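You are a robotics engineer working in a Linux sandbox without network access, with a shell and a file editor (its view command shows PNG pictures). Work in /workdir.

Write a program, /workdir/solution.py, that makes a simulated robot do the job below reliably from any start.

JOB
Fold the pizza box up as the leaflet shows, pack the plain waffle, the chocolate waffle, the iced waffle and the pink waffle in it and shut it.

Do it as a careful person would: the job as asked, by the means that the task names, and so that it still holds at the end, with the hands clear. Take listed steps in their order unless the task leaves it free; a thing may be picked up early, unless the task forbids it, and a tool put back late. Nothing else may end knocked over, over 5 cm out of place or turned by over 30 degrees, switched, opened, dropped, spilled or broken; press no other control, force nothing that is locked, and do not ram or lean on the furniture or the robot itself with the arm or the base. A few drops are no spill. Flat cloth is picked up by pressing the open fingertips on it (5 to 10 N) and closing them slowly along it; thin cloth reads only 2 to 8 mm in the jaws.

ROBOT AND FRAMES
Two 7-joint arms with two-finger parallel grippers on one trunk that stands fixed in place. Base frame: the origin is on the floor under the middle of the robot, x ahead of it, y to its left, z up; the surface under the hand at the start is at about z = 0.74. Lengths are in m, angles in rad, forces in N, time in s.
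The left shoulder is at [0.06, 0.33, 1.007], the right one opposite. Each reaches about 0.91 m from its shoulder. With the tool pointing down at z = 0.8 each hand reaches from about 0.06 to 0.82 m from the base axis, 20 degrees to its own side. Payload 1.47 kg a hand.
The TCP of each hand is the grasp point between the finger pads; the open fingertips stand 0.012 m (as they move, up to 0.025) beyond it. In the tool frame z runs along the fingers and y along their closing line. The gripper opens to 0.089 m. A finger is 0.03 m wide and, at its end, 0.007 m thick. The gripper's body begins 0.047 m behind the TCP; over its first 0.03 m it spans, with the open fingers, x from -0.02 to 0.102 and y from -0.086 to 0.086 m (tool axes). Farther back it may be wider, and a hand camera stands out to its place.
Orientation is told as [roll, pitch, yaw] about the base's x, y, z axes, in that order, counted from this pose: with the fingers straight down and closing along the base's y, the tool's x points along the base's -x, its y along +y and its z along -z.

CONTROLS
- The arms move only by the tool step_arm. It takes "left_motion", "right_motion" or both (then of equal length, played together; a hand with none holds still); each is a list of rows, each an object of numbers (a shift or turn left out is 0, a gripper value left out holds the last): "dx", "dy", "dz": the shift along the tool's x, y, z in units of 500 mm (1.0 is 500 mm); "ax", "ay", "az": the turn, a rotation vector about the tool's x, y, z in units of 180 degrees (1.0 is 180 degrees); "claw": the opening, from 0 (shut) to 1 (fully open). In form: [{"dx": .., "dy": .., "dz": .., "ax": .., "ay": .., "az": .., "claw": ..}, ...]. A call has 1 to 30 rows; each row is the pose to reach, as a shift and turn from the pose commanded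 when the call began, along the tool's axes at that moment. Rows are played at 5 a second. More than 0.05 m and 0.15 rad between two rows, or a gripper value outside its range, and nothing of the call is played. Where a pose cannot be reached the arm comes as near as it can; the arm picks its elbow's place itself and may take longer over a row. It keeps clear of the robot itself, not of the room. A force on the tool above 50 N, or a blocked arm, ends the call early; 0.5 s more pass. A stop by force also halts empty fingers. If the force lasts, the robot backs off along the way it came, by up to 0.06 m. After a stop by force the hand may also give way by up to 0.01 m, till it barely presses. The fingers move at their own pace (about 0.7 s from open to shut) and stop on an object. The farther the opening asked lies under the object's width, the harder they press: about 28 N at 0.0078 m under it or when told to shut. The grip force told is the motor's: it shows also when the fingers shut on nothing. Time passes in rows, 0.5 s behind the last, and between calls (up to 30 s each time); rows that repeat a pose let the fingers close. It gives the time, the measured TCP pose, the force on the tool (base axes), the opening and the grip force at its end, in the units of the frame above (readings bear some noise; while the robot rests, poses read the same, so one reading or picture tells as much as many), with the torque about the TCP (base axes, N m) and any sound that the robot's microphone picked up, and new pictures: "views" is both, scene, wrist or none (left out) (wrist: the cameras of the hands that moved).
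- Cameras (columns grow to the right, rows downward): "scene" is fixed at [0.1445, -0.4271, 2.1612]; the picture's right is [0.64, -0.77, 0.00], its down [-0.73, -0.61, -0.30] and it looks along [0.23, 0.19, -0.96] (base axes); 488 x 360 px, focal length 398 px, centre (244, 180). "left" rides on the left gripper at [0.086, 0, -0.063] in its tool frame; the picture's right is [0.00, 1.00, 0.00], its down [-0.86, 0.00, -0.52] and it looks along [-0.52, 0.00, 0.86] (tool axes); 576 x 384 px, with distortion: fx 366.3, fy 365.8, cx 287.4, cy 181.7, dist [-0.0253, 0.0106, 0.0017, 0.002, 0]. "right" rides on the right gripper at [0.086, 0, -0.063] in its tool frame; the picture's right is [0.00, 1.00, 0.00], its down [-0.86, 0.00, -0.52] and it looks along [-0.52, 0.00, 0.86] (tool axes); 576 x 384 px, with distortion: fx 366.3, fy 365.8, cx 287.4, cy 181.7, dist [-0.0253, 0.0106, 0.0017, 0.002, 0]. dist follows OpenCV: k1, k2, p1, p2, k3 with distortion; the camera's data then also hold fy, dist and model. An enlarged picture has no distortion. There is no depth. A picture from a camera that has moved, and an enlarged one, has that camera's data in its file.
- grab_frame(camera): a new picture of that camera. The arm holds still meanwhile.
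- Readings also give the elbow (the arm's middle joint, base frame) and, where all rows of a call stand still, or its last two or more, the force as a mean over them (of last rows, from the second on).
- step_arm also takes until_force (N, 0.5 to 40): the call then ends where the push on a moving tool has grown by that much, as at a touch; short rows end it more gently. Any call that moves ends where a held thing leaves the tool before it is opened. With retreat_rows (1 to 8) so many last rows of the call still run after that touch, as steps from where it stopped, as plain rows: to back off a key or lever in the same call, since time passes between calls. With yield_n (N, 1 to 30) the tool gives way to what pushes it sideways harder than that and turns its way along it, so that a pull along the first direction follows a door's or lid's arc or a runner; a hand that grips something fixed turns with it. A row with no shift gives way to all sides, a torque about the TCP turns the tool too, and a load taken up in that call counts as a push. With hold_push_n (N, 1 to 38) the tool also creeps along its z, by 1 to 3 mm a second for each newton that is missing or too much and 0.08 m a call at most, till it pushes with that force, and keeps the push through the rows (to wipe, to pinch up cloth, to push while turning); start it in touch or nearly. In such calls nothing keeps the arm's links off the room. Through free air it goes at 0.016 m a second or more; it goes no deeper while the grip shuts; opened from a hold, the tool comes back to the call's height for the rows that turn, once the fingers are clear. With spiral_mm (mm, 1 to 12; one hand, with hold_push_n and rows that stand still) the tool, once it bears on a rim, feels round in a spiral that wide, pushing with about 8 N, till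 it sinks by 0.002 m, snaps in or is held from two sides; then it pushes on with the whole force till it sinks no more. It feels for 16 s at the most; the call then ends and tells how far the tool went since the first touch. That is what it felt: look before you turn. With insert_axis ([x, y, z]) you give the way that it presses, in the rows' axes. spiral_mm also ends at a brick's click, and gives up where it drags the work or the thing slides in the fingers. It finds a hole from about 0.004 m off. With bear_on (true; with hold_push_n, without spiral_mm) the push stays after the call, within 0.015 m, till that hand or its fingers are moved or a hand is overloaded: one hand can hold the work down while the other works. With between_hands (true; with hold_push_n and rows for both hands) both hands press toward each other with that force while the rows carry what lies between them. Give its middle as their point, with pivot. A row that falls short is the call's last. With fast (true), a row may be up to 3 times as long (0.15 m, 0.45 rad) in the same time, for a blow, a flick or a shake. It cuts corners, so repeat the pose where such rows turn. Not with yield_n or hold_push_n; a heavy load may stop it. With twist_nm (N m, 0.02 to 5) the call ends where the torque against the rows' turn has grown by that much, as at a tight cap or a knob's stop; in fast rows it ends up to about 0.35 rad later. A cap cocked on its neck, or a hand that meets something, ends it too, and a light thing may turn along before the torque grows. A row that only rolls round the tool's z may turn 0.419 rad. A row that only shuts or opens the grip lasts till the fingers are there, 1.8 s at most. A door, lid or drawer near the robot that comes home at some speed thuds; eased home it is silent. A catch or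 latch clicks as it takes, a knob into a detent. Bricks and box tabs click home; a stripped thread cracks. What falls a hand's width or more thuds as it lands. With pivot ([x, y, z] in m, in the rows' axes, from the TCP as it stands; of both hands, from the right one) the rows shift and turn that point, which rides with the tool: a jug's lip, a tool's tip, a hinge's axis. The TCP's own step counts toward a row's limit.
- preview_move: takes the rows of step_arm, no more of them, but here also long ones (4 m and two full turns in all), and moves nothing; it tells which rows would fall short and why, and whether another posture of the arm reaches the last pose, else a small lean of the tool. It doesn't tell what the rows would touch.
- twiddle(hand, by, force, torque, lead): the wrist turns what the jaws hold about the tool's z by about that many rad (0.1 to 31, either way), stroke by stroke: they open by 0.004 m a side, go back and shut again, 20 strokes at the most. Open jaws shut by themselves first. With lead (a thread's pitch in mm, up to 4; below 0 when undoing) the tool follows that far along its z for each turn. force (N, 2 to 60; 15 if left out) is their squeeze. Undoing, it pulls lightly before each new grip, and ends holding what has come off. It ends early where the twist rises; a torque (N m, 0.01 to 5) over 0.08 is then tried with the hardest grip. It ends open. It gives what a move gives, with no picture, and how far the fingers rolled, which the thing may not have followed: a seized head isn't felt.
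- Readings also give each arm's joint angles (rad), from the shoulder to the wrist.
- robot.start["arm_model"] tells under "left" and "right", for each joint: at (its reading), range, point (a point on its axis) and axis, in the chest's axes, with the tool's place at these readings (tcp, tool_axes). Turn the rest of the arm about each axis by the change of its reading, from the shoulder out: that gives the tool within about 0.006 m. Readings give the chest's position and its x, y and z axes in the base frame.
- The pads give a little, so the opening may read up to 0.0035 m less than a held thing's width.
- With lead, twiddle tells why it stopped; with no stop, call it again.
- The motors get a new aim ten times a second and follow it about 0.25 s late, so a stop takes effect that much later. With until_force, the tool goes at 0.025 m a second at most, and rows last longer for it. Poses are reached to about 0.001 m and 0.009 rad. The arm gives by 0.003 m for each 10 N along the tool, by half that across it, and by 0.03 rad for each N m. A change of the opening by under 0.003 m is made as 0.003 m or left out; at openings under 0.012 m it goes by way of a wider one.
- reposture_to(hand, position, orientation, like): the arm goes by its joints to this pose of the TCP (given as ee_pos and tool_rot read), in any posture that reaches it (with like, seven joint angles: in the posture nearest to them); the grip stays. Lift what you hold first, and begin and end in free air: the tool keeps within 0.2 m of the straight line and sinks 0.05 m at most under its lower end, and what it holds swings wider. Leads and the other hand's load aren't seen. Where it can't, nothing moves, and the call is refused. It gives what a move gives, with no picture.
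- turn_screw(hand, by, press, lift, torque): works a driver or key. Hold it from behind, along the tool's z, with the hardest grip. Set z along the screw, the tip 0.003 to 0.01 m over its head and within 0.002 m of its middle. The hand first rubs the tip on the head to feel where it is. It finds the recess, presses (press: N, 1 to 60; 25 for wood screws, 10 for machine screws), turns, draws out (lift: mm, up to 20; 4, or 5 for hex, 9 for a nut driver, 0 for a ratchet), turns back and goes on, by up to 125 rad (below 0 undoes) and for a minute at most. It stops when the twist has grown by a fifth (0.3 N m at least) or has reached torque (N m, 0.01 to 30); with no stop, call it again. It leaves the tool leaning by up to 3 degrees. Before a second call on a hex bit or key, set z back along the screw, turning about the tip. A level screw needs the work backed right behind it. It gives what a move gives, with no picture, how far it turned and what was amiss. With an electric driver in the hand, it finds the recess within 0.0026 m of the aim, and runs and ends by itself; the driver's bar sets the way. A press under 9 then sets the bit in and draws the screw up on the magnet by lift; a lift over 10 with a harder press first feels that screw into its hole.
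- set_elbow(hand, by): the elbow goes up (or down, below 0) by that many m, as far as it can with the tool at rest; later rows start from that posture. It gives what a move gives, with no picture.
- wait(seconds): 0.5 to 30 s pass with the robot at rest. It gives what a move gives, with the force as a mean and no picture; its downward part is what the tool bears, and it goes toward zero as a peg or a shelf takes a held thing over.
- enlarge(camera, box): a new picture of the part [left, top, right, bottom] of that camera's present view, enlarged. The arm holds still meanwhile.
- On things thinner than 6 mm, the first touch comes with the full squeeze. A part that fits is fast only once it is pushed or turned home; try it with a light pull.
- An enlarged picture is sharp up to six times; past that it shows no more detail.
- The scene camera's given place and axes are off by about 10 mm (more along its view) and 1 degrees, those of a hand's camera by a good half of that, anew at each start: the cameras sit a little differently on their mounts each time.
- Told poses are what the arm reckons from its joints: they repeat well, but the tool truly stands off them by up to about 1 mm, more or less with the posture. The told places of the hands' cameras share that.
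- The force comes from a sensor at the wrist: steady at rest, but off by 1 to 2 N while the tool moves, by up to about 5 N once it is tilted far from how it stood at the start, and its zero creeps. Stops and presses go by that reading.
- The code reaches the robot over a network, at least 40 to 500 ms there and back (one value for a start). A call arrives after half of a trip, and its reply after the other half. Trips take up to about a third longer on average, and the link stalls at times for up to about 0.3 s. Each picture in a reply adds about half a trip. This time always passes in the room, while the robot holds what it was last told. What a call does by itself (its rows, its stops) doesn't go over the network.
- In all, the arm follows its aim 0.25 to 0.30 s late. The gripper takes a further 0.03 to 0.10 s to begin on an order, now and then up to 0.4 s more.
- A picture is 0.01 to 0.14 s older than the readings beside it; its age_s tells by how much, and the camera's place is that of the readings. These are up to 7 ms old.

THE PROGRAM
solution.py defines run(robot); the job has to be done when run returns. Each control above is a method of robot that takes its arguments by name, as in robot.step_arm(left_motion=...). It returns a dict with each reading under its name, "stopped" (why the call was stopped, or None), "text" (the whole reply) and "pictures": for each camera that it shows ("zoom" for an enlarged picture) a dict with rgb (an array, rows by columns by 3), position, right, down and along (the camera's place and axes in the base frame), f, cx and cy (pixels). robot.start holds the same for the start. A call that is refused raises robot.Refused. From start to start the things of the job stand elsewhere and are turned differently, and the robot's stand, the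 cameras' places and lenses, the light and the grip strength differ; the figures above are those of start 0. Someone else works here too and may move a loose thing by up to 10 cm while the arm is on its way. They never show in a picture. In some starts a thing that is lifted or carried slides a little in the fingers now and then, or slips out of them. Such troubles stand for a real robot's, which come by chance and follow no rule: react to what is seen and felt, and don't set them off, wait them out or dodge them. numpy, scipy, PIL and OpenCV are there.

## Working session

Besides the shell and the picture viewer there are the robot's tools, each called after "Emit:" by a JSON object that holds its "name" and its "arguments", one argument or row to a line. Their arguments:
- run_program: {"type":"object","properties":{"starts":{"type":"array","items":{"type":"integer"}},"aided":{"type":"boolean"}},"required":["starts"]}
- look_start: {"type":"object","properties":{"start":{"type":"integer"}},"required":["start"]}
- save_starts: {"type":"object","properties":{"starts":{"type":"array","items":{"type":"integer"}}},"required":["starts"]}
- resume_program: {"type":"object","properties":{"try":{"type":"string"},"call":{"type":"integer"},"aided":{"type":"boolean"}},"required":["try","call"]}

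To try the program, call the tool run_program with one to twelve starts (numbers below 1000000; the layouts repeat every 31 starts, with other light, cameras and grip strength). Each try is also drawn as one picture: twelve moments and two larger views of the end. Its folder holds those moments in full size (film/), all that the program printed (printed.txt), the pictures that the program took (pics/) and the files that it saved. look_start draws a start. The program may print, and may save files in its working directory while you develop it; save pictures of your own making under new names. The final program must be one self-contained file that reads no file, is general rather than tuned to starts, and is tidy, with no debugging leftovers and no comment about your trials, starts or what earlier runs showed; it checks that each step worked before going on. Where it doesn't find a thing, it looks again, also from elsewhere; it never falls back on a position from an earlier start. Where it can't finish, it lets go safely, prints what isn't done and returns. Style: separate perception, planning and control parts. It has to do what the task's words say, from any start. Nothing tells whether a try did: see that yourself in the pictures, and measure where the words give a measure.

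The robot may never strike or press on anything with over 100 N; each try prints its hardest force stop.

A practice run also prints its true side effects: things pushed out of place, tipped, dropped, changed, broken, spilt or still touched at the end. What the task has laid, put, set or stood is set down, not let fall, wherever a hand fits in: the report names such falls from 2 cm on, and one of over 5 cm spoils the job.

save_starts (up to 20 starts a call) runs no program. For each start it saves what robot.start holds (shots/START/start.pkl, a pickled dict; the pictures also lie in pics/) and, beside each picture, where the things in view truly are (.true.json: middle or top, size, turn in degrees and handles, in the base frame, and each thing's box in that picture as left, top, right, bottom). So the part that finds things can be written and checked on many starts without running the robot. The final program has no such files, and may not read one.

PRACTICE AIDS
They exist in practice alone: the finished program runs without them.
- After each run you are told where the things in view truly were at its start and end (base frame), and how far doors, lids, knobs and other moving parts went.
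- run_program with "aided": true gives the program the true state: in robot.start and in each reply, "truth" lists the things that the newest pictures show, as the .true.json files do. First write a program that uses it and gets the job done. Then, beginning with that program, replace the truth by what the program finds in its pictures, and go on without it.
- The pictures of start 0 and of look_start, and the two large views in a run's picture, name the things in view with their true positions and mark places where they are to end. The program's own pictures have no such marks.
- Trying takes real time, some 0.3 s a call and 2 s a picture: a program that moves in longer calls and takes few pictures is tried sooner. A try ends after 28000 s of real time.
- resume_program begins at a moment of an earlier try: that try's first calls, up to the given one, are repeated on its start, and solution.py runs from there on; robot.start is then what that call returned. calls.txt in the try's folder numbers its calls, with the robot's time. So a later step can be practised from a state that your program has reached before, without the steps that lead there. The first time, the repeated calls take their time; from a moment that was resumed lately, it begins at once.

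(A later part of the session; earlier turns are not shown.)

View /workdir/tmp/in123.png

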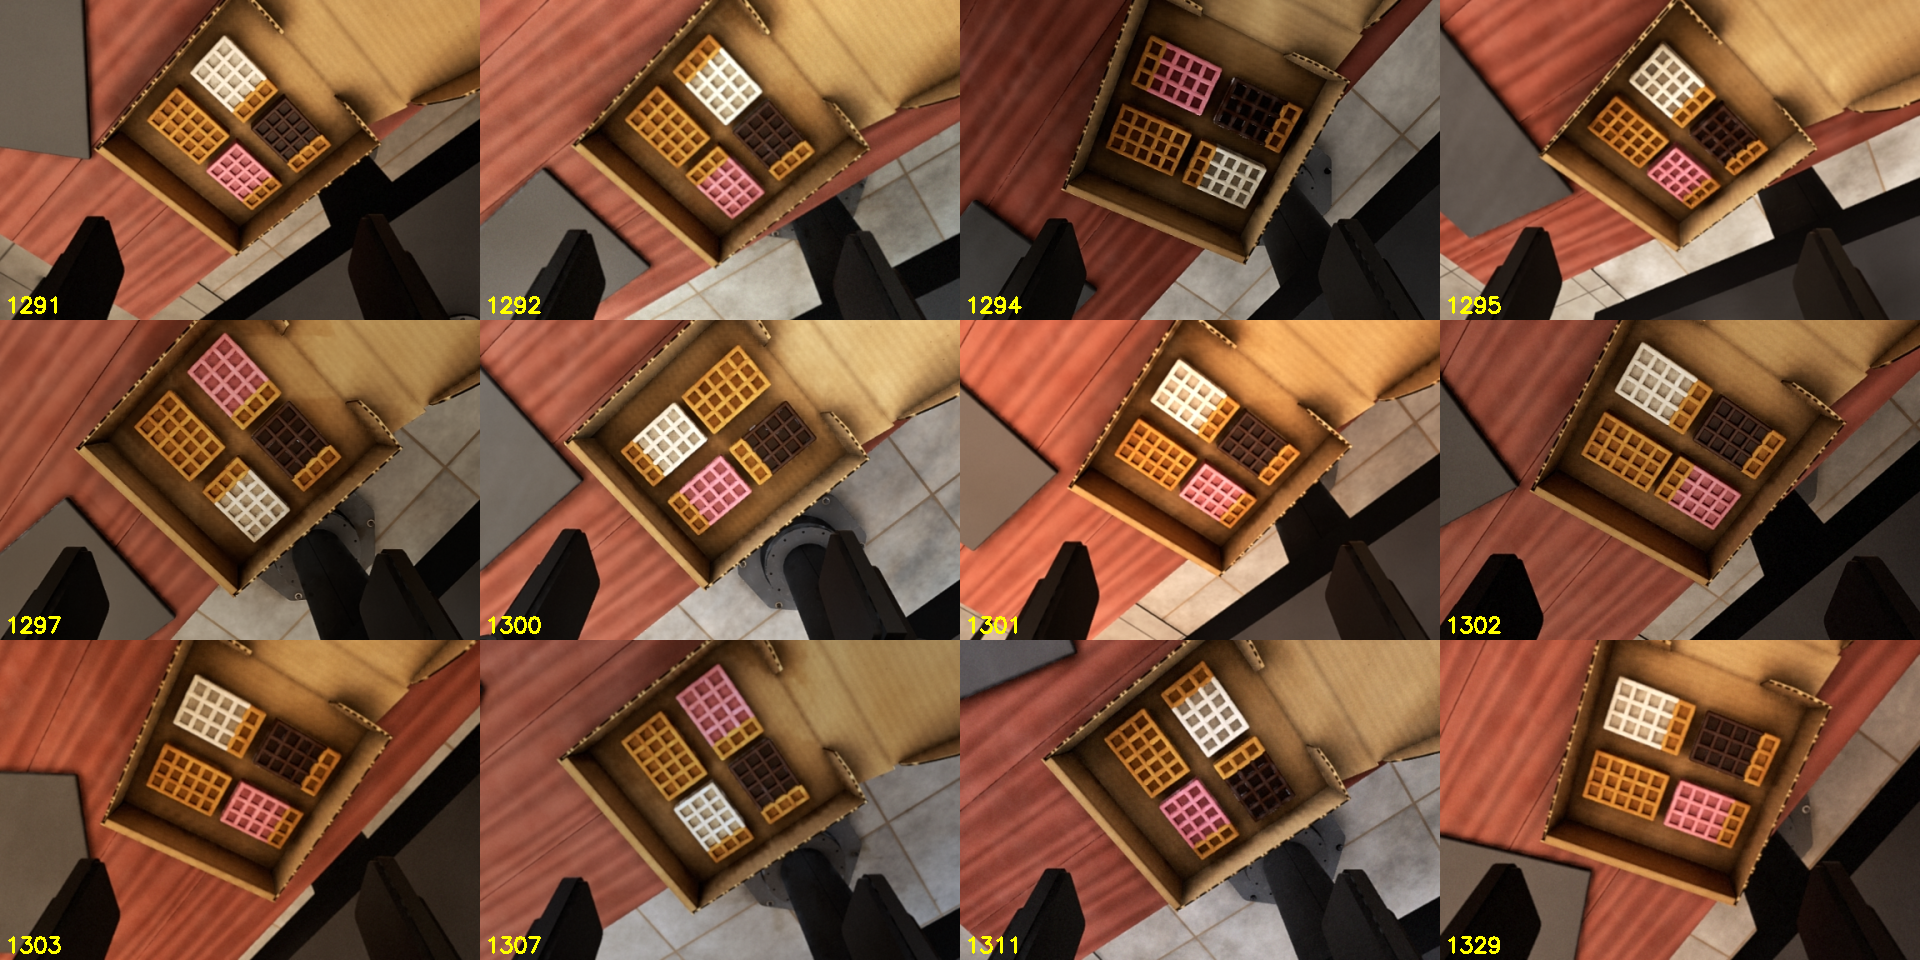

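View /workdir/tmp/shut123.png

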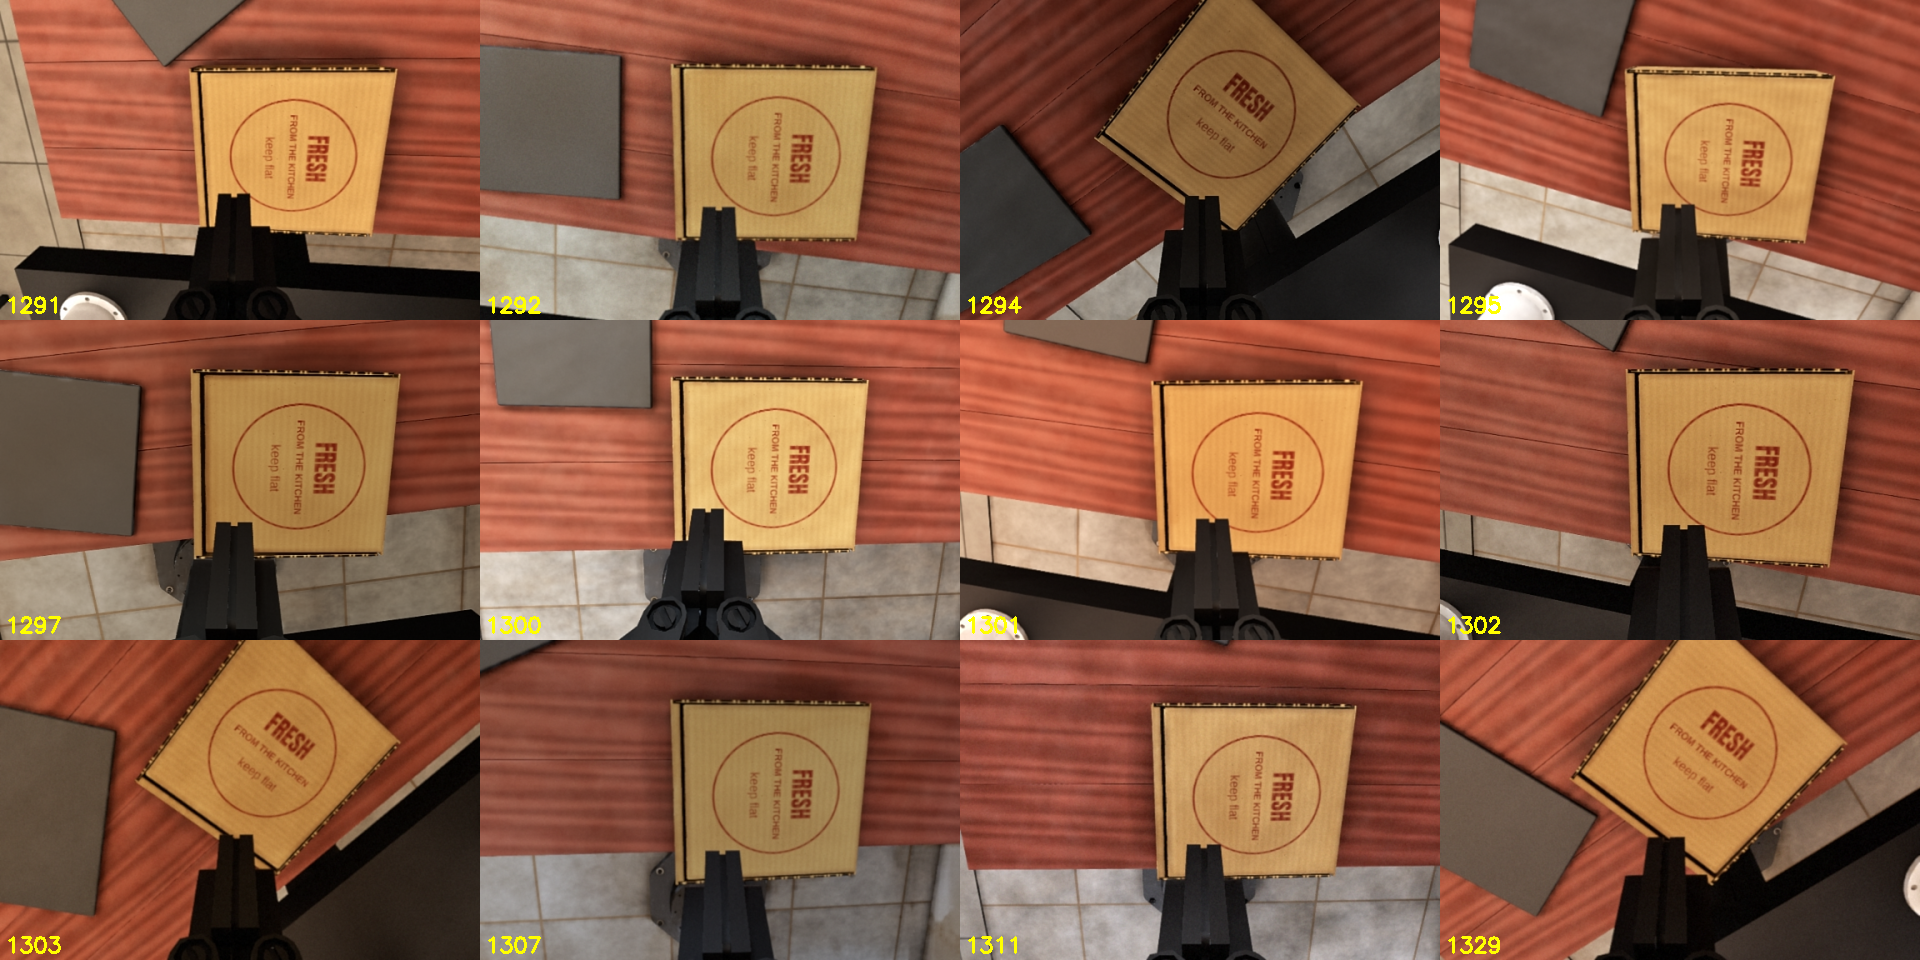

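View /workdir/tmp/ends123.png

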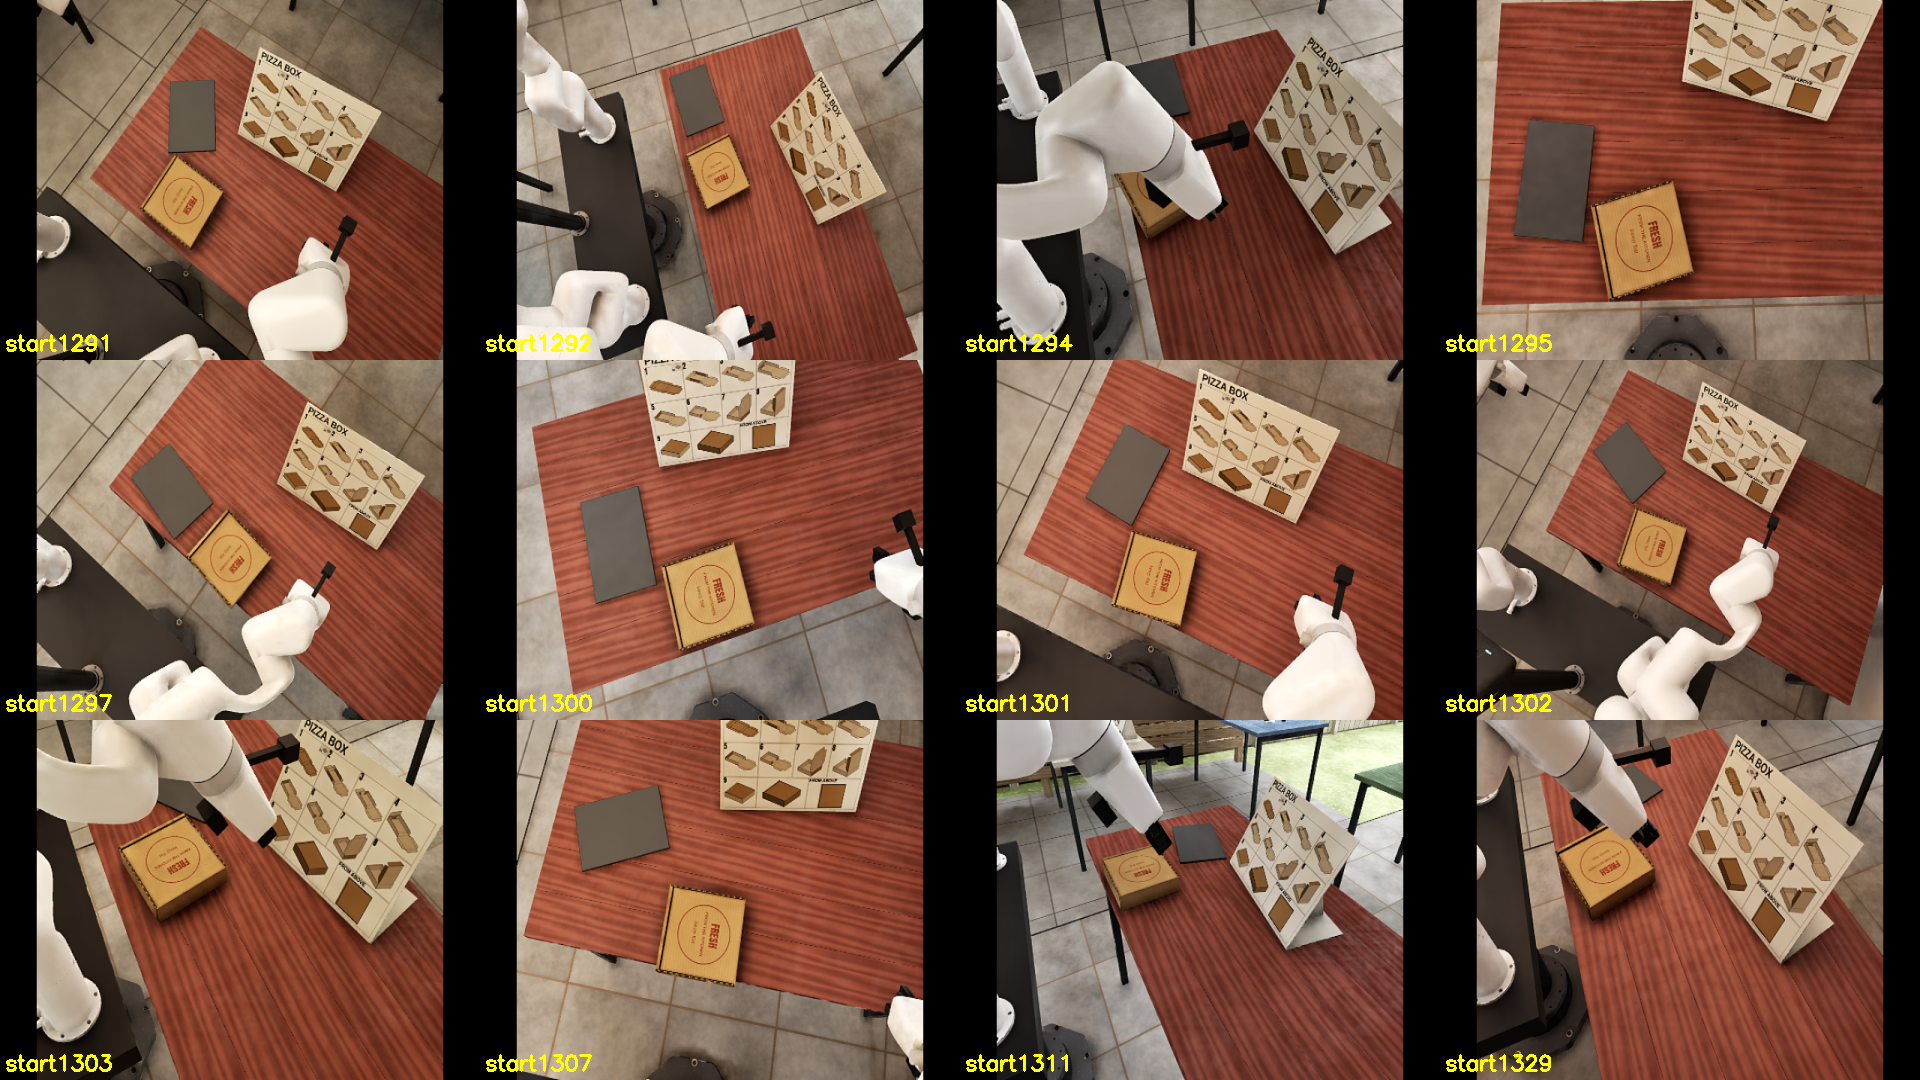

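```bash
cd /workdir && cat runs/123_start1303/printed.txt | cut -c1-250; awk '{printf "%s:%s:%s ", $1,$2,substr($4,1,4)} END {print ""}' runs/123_start1303/calls.txt | fold -w 220; ls runs/123_start1303/pics | grep png | tr '\n' ' ' | fold -w 220; ls runs/123_start1303/film; cat tmp/inside.py
```

```text
trying again: a move was stopped in row 15 (left hand): the arm was blocked; the commanded pose is now the measured one
trying again: a move was stopped in row 15 (left hand): the arm was blocked; the commanded pose is now the measured one
done: the box is folded, packed and shut
1:3.2:repo 2:6.6:repo 3:6.8:grab 4:9.8:step 5:10.0:grab 6:10.3:grab 7:12.8:step 8:13.0:grab 9:13.3:grab 10:15.7:step 11:15.9:grab 12:16.2:grab 13:16.6:grab 14:19.1:step 15:24.2:step 16:24.4:grab 17:27.6:step 18:27.8:grab
 19:32.3:step 20:34.1:step 21:34.3:grab 22:40.2:step 23:41.1:step 24:43.8:repo 25:44.7:step 26:47.6:step 27:47.8:grab 28:51.1:step 29:51.3:grab 30:54.5:step 31:54.7:grab 32:58.4:step 33:58.6:grab 34:75.4:step 35:78.7:ste
p 36:80.7:step 37:82.2:step 38:83.6:step 39:85.0:step 40:87.5:step 41:88.7:step 42:90.3:step 43:91.4:step 44:93.0:step 45:95.3:step 46:95.5:grab 47:101.1:step 48:101.3:grab 49:104.6:step 50:106.7:step 51:108.3:step 52:10
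9.7:step 53:109.8:grab 54:112.3:step 55:113.9:step 56:117.4:step 57:121.6:step 58:123.9:step 59:125.5:step 60:132.2:step 61:133.8:step 62:138.6:step 63:140.7:step 64:142.1:step 65:144.4:step 66:144.6:grab 67:151.3:step 6
8:154.6:step 69:156.3:step 70:158.1:step 71:163.9:step 72:165.4:step 73:166.7:step 74:168.2:step 75:172.4:step 76:172.6:grab 77:179.3:step 78:179.5:grab 79:183.0:step 80:185.2:step 81:186.7:step 82:188.2:step 83:188.4:gr
ab 84:190.9:step 85:192.5:step 86:196.7:step 87:200.7:step 88:203.8:step 89:209.2:step 90:211.5:step 91:213.5:step 92:213.7:grab 93:219.9:step 94:220.1:grab 95:223.3:step 96:225.5:step 97:227.1:step 98:228.4:step 99:228.
6:grab 100:231.3:step 101:232.9:step 102:237.2:step 103:240.3:step 104:243.4:step 105:248.8:step 106:251.1:step 107:253.1:step 108:253.2:grab 109:258.1:step 110:261.3:step 111:263.1:step 112:264.8:step 113:267.3:step 114
:268.9:step 115:270.2:step 116:271.6:step 117:275.7:step 118:275.9:grab 119:282.4:step 120:282.6:grab 121:285.9:step 122:288.1:step 123:289.7:step 124:291.0:step 125:291.2:grab 126:293.8:step 127:295.4:step 128:299.2:ste
p 129:303.4:step 130:305.8:step 131:307.3:step 132:314.1:step 133:315.6:step 134:320.6:step 135:323.5:step 136:325.0:step 137:327.3:step 138:327.5:grab 139:334.2:step 140:337.4:step 141:339.2:step 142:340.9:step 143:346.
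6:step 144:348.2:step 145:349.6:step 146:350.9:step 147:354.4:step 148:354.6:grab 149:360.7:step 150:360.9:grab 151:364.3:step 152:366.4:step 153:367.9:step 154:369.3:step 155:369.5:grab 156:372.6:step 157:374.7:step 158
:381.5:step 159:385.3:step 160:388.0:step 161:390.0:step 162:391.3:step 163:393.3:step 164:394.7:step 165:397.2:step 166:397.4:grab 167:403.3:step 168:406.5:step 169:408.3:step 170:410.1:step 171:414.2:step 172:415.8:ste
p 173:417.1:step 174:418.5:step 175:422.4:step 176:422.6:grab 177:427.8:step 178:428.1:grab 179:431.5:step 180:433.7:step 181:435.2:step 182:436.5:step 183:436.7:grab 184:439.8:step 185:441.3:step 186:448.1:step 187:451.
0:step 188:453.1:step 189:455.1:step 190:457.2:step 191:459.2:step 192:460.5:step 193:463.3:step 194:463.5:grab 195:465.8:step 196:466.0:grab 197:469.5:step 198:471.6:step 199:473.1:step 200:474.5:step 201:474.7:grab 202
:478.4:step 203:479.9:step 204:483.3:step 205:488.0:step 206:491.2:step 207:495.9:step 208:499.7:step 209:502.0:step 210:505.2:step 211:510.1:step 212:514.7:step 213:519.1:step 214:522.6:step 215:526.4:step 216:528.5:ste
p 217:529.9:step 218:533.4:step 219:533.6:grab 220:540.1:step 221:543.5:step 222:545.2:step 223:546.9:step 224:551.1:step 225:552.4:step 226:553.8:step 227:555.3:step 228:559.4:step 229:559.6:grab 230:566.3:step 231:566.
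5:grab 232:570.8:step 233:573.0:step 234:574.3:step 235:575.7:step 236:575.9:grab 237:578.5:step 238:579.8:step 239:586.5:step 240:589.8:step 241:591.8:step 242:593.3:step 243:595.6:step 244:595.8:grab 245:602.9:step 246
:606.2:step 247:608.0:step 248:609.7:step 249:615.5:step 250:617.0:step 251:618.4:step 252:619.8:step 253:623.5:step 254:623.7:grab 255:629.1:step 256:629.3:grab 257:632.8:step 258:634.9:step 259:636.3:step 260:637.6:ste
p 261:637.8:grab 262:640.3:step 263:641.7:step 264:648.4:step 265:651.6:step 266:653.5:step 267:654.9:step 268:657.2:step 269:657.4:grab 270:660.8:step 271:661.0:grab 272:664.5:step 273:666.6:step 274:668.2:step 275:669.
5:step 276:669.7:grab 277:673.7:step 278:675.3:step 279:678.9:step 280:682.7:step 281:685.0:step 282:686.2:step 283:688.3:step 284:689.8:step 285:693.8:step 286:694.0:grab 287:697.5:step 288:699.5:step 289:700.8:step 290
:702.2:step 291:702.4:grab 292:705.7:step 293:707.1:step 294:709.4:step 295:716.6:step 296:719.0:step 297:723.9:step 298:726.3:step 299:728.2:step 300:729.5:step 301:731.9:step 302:732.1:grab 303:738.4:step 304:741.7:ste
p 305:743.5:step 306:745.2:step 307:749.4:step 308:750.9:step 309:752.2:step 310:753.7:step 311:757.7:step 312:757.9:grab 313:763.4:step 314:763.6:grab 315:767.1:step 316:769.2:step 317:770.8:step 318:772.1:step 319:772.
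3:grab 320:775.0:step 321:776.6:step 322:780.4:step 323:784.4:step 324:786.7:step 325:787.8:step 326:794.6:step 327:796.3:step 328:801.3:step 329:803.4:step 330:804.8:step 331:807.1:step 332:807.3:grab 333:813.8:step 334
:817.0:step 335:818.8:step 336:820.5:step 337:824.7:step 338:826.0:step 339:827.4:step 340:828.7:step 341:833.0:step 342:833.2:grab 343:839.3:step 344:839.5:grab 345:843.0:step 346:845.2:step 347:846.8:step 348:848.1:ste
p 349:848.3:grab 350:851.6:step 351:853.2:step 352:856.8:step 353:860.8:step 354:863.1:step 355:864.3:step 356:871.1:step 357:872.6:step 358:877.5:step 359:879.7:step 360:881.2:step 361:883.7:step 362:883.9:grab 363:887.
2:step 364:887.3:grab 365:890.9:step 366:892.8:step 367:894.1:step 368:895.5:step 369:895.7:grab 370:898.9:step 371:900.2:step 372:903.0:step 373:909.8:step 374:911.5:step 375:914.7:step 376:917.6:step 377:919.4:step 378
:920.9:step 379:923.2:step 380:923.4:grab 381:925.6:step 382:925.8:grab 383:929.5:step 384:929.6:grab 385:935.1:step 386:935.4:grab 387:938.3:step 388:938.5:grab 389:940.1:step 390:943.3:step 391:945.0:step 392:945.2:gra
b 393:947.3:step 394:950.4:step 395:950.6:grab 396:956.5:step 397:958.0:step 398:960.4:step 399:962.7:step 400:962.9:grab 401:964.6:step 402:964.8:grab 403:968.9:step 404:969.1:grab 405:970.9:step 406:974.1:step 407:975.
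6:step 408:975.8:grab 409:977.9:step 410:980.8:step 411:981.0:grab 412:986.9:step 413:988.4:step 414:990.7:step 415:992.9:step 416:993.0:grab 417:995.0:step 418:995.1:grab 419:999.8:step 420:1000.0:grab 421:1001.8:step 4
22:1005.0:step 423:1007.4:step 424:1008.6:step 425:1008.8:grab 426:1010.9:step 427:1014.4:step 428:1014.6:grab 429:1020.5:step 430:1022.0:step 431:1024.4:step 432:1026.5:step 433:1026.7:grab 434:1028.5:step 435:1028.8:gr
ab 436:1033.0:step 437:1033.2:grab 438:1035.0:step 439:1038.1:step 440:1039.6:step 441:1039.9:grab 442:1042.1:step 443:1045.0:step 444:1045.2:grab 445:1051.1:step 446:1052.6:step 447:1055.0:step 448:1057.1:step 449:1057.
3:grab 450:1059.7:step 451:1062.9:step 452:1063.1:grab 453:1066.8:step 454:1067.0:grab 455:1067.3:grab 456:1073.1:step 457:1074.8:step 458:1076.6:repo 459:1078.3:step 460:1078.5:grab 461:1080.7:step 462:1082.6:step 463:1
084.6:step 464:1086.7:step 465:1092.8:step 466:1098.0:step 467:1100.5:step 468:1104.1:step 469:1106.6:step 470:1109.7:step 471:1111.1:step 472:1117.7:step 473:1120.4:step 474:1122.2:step 475:1123.9:step 476:1127.3:step 4
77:1128.2:step 478:1132.4:repo 479:1133.3:step 480:1133.6:grab 481:1133.9:grab 482:1140.0:step 483:1141.9:step 
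000_left.png 000_right.png 000_scene.png 004_scene.png 006_left.png 007_right.png 010_left.png 011_right.png 013_left.png 014_right.png 015_scene.png 019_left.png 021_left.png 025_left.png 033_right.png 035_right.png 038
_right.png 040_scene.png 057_right.png 060_right.png 066_right.png 083_right.png 095_right.png 098_right.png 104_right.png 115_right.png 117_right.png 123_right.png 134_right.png 145_right.png 148_right.png 153_right.png
 168_right.png 180_right.png 182_left.png 187_left.png 200_left.png 211_right.png 213_left.png 218_left.png 231_left.png 233_left.png 238_left.png 258_left.png 269_right.png 271_right.png 277_right.png 285_right.png 296_
right.png 298_right.png 303_right.png 312_right.png 314_right.png 319_right.png 330_right.png 335_right.png 347_right.png 358_right.png 360_right.png 365_right.png 379_right.png 389_right.png 391_right.png 397_right.png 
410_right.png 412_right.png 418_right.png 429_right.png 431_right.png 433_left.png 435_right.png 438_left.png 442_left.png 445_right.png 450_left.png 452_right.png 454_left.png 458_left.png 461_right.png 467_left.png 469
_right.png 471_left.png 476_left.png 479_right.png 484_left.png 486_right.png 488_left.png 492_left.png 496_right.png 501_left.png 504_left.png 506_left.png 507_right.png 512_right.png 533_left.png 534_right.png 00_0s.png
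01_32s.png
02_81s.png
03_122s.png
04_183s.png
05_265s.png
06_375s.png
07_515s.png
08_717s.png
09_845s.png
10_988s.png
11_1142s.png
import sys,glob,os,cv2,numpy as np
def tile(p,t):
    im=cv2.resize(cv2.imread(p),(480,320),interpolation=cv2.INTER_AREA); cv2.putText(im,t,(5,312),0,0.7,(0,255,255),2); return im
A,B=[],[]
for r in sorted(glob.glob(f'/workdir/runs/{sys.argv[1]}_*')):
    P=sorted(glob.glob(r+'/pics/*.png'),key=lambda p:int(os.path.basename(p).split('_')[0]))
    cams=''.join(os.path.basename(p).split('_')[1][0] for p in P)
    # the looks at the lid are left+right pairs; the recount is the left picture before the first of them
    tail=len(P)
    k=len(cams)-7
    print(r.split('_')[-1],cams[-16:],len(P))
    n=r.split('start')[-1]
    A.append(tile(P[k+1],n)); B.append(tile(P[-2],n))
for name,ims in (('a',A),('b',B)):
    while len(ims)%4: ims.append(ims[0]*0)
    cv2.imwrite(f'/workdir/tmp/{name}.png',np.vstack([np.hstack(ims[i:i+4]) for i in range(0,len(ims),4)]))
```

```bash
cd /workdir && ls -lt src | head -20; cat mk.sh; ls -t tmp | head -50 | tr '\n' ' '; ls -t | head -30 | tr '\n' ' '; grep -l "arm was blocked" runs/1[01][0-9]_*/printed.txt runs/12[0-9]_*/printed.txt 2>/dev/null | tail -20
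```

```text
total 140
-rw-r--r-- 1 agent agent 24922 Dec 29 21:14 f_job.py
-rw-r--r-- 1 agent agent 37808 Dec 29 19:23 d_planning.py
-rw-r--r-- 1 agent agent 12766 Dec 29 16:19 e_control.py
-rw-r--r-- 1 agent agent 26381 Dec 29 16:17 c_perception.py
-rw-r--r-- 1 agent agent  4640 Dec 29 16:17 b_model.py
-rw-r--r-- 1 agent agent  5697 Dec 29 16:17 a_geometry.py
-rw-r--r-- 1 agent agent  8061 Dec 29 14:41 x_debug.py
-rw-r--r-- 1 agent agent  1889 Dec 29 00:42 t_survey.py
#!/bin/bash
cd /workdir; cat "$@" > solution.py; python3 -m py_compile solution.py
ends123.png a.png shut123.png in123.png b.png ends122.png shut122.png in122.png src_2120 final_121.py rep1280c.py final_119.py reg_eval.py reg2.pkl reg_build2.py reg.pkl reg_build.py rep1280b.py rep1280.py both118.png ends118.png final_118.py src_1925 t_meet4.py t_meet3.py t_meet2.py overhang.py shut114.png open114.png ends114.png t_meet.py final_112.py c.png inside.py src_1720 e1.py q1.py src_1635 same.py tidy2.py tidy1.py src_1625 t_lean.py lean3.py lean4.py t_jam.py t_lo.py oa3.py boxes.pkl oa2.py tmp runs solution.py __pycache__ src short.sh b.sh dev shots pics start0 last.sh mk.sh runs/101_start1181/printed.txt
runs/123_start1303/printed.txt
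```

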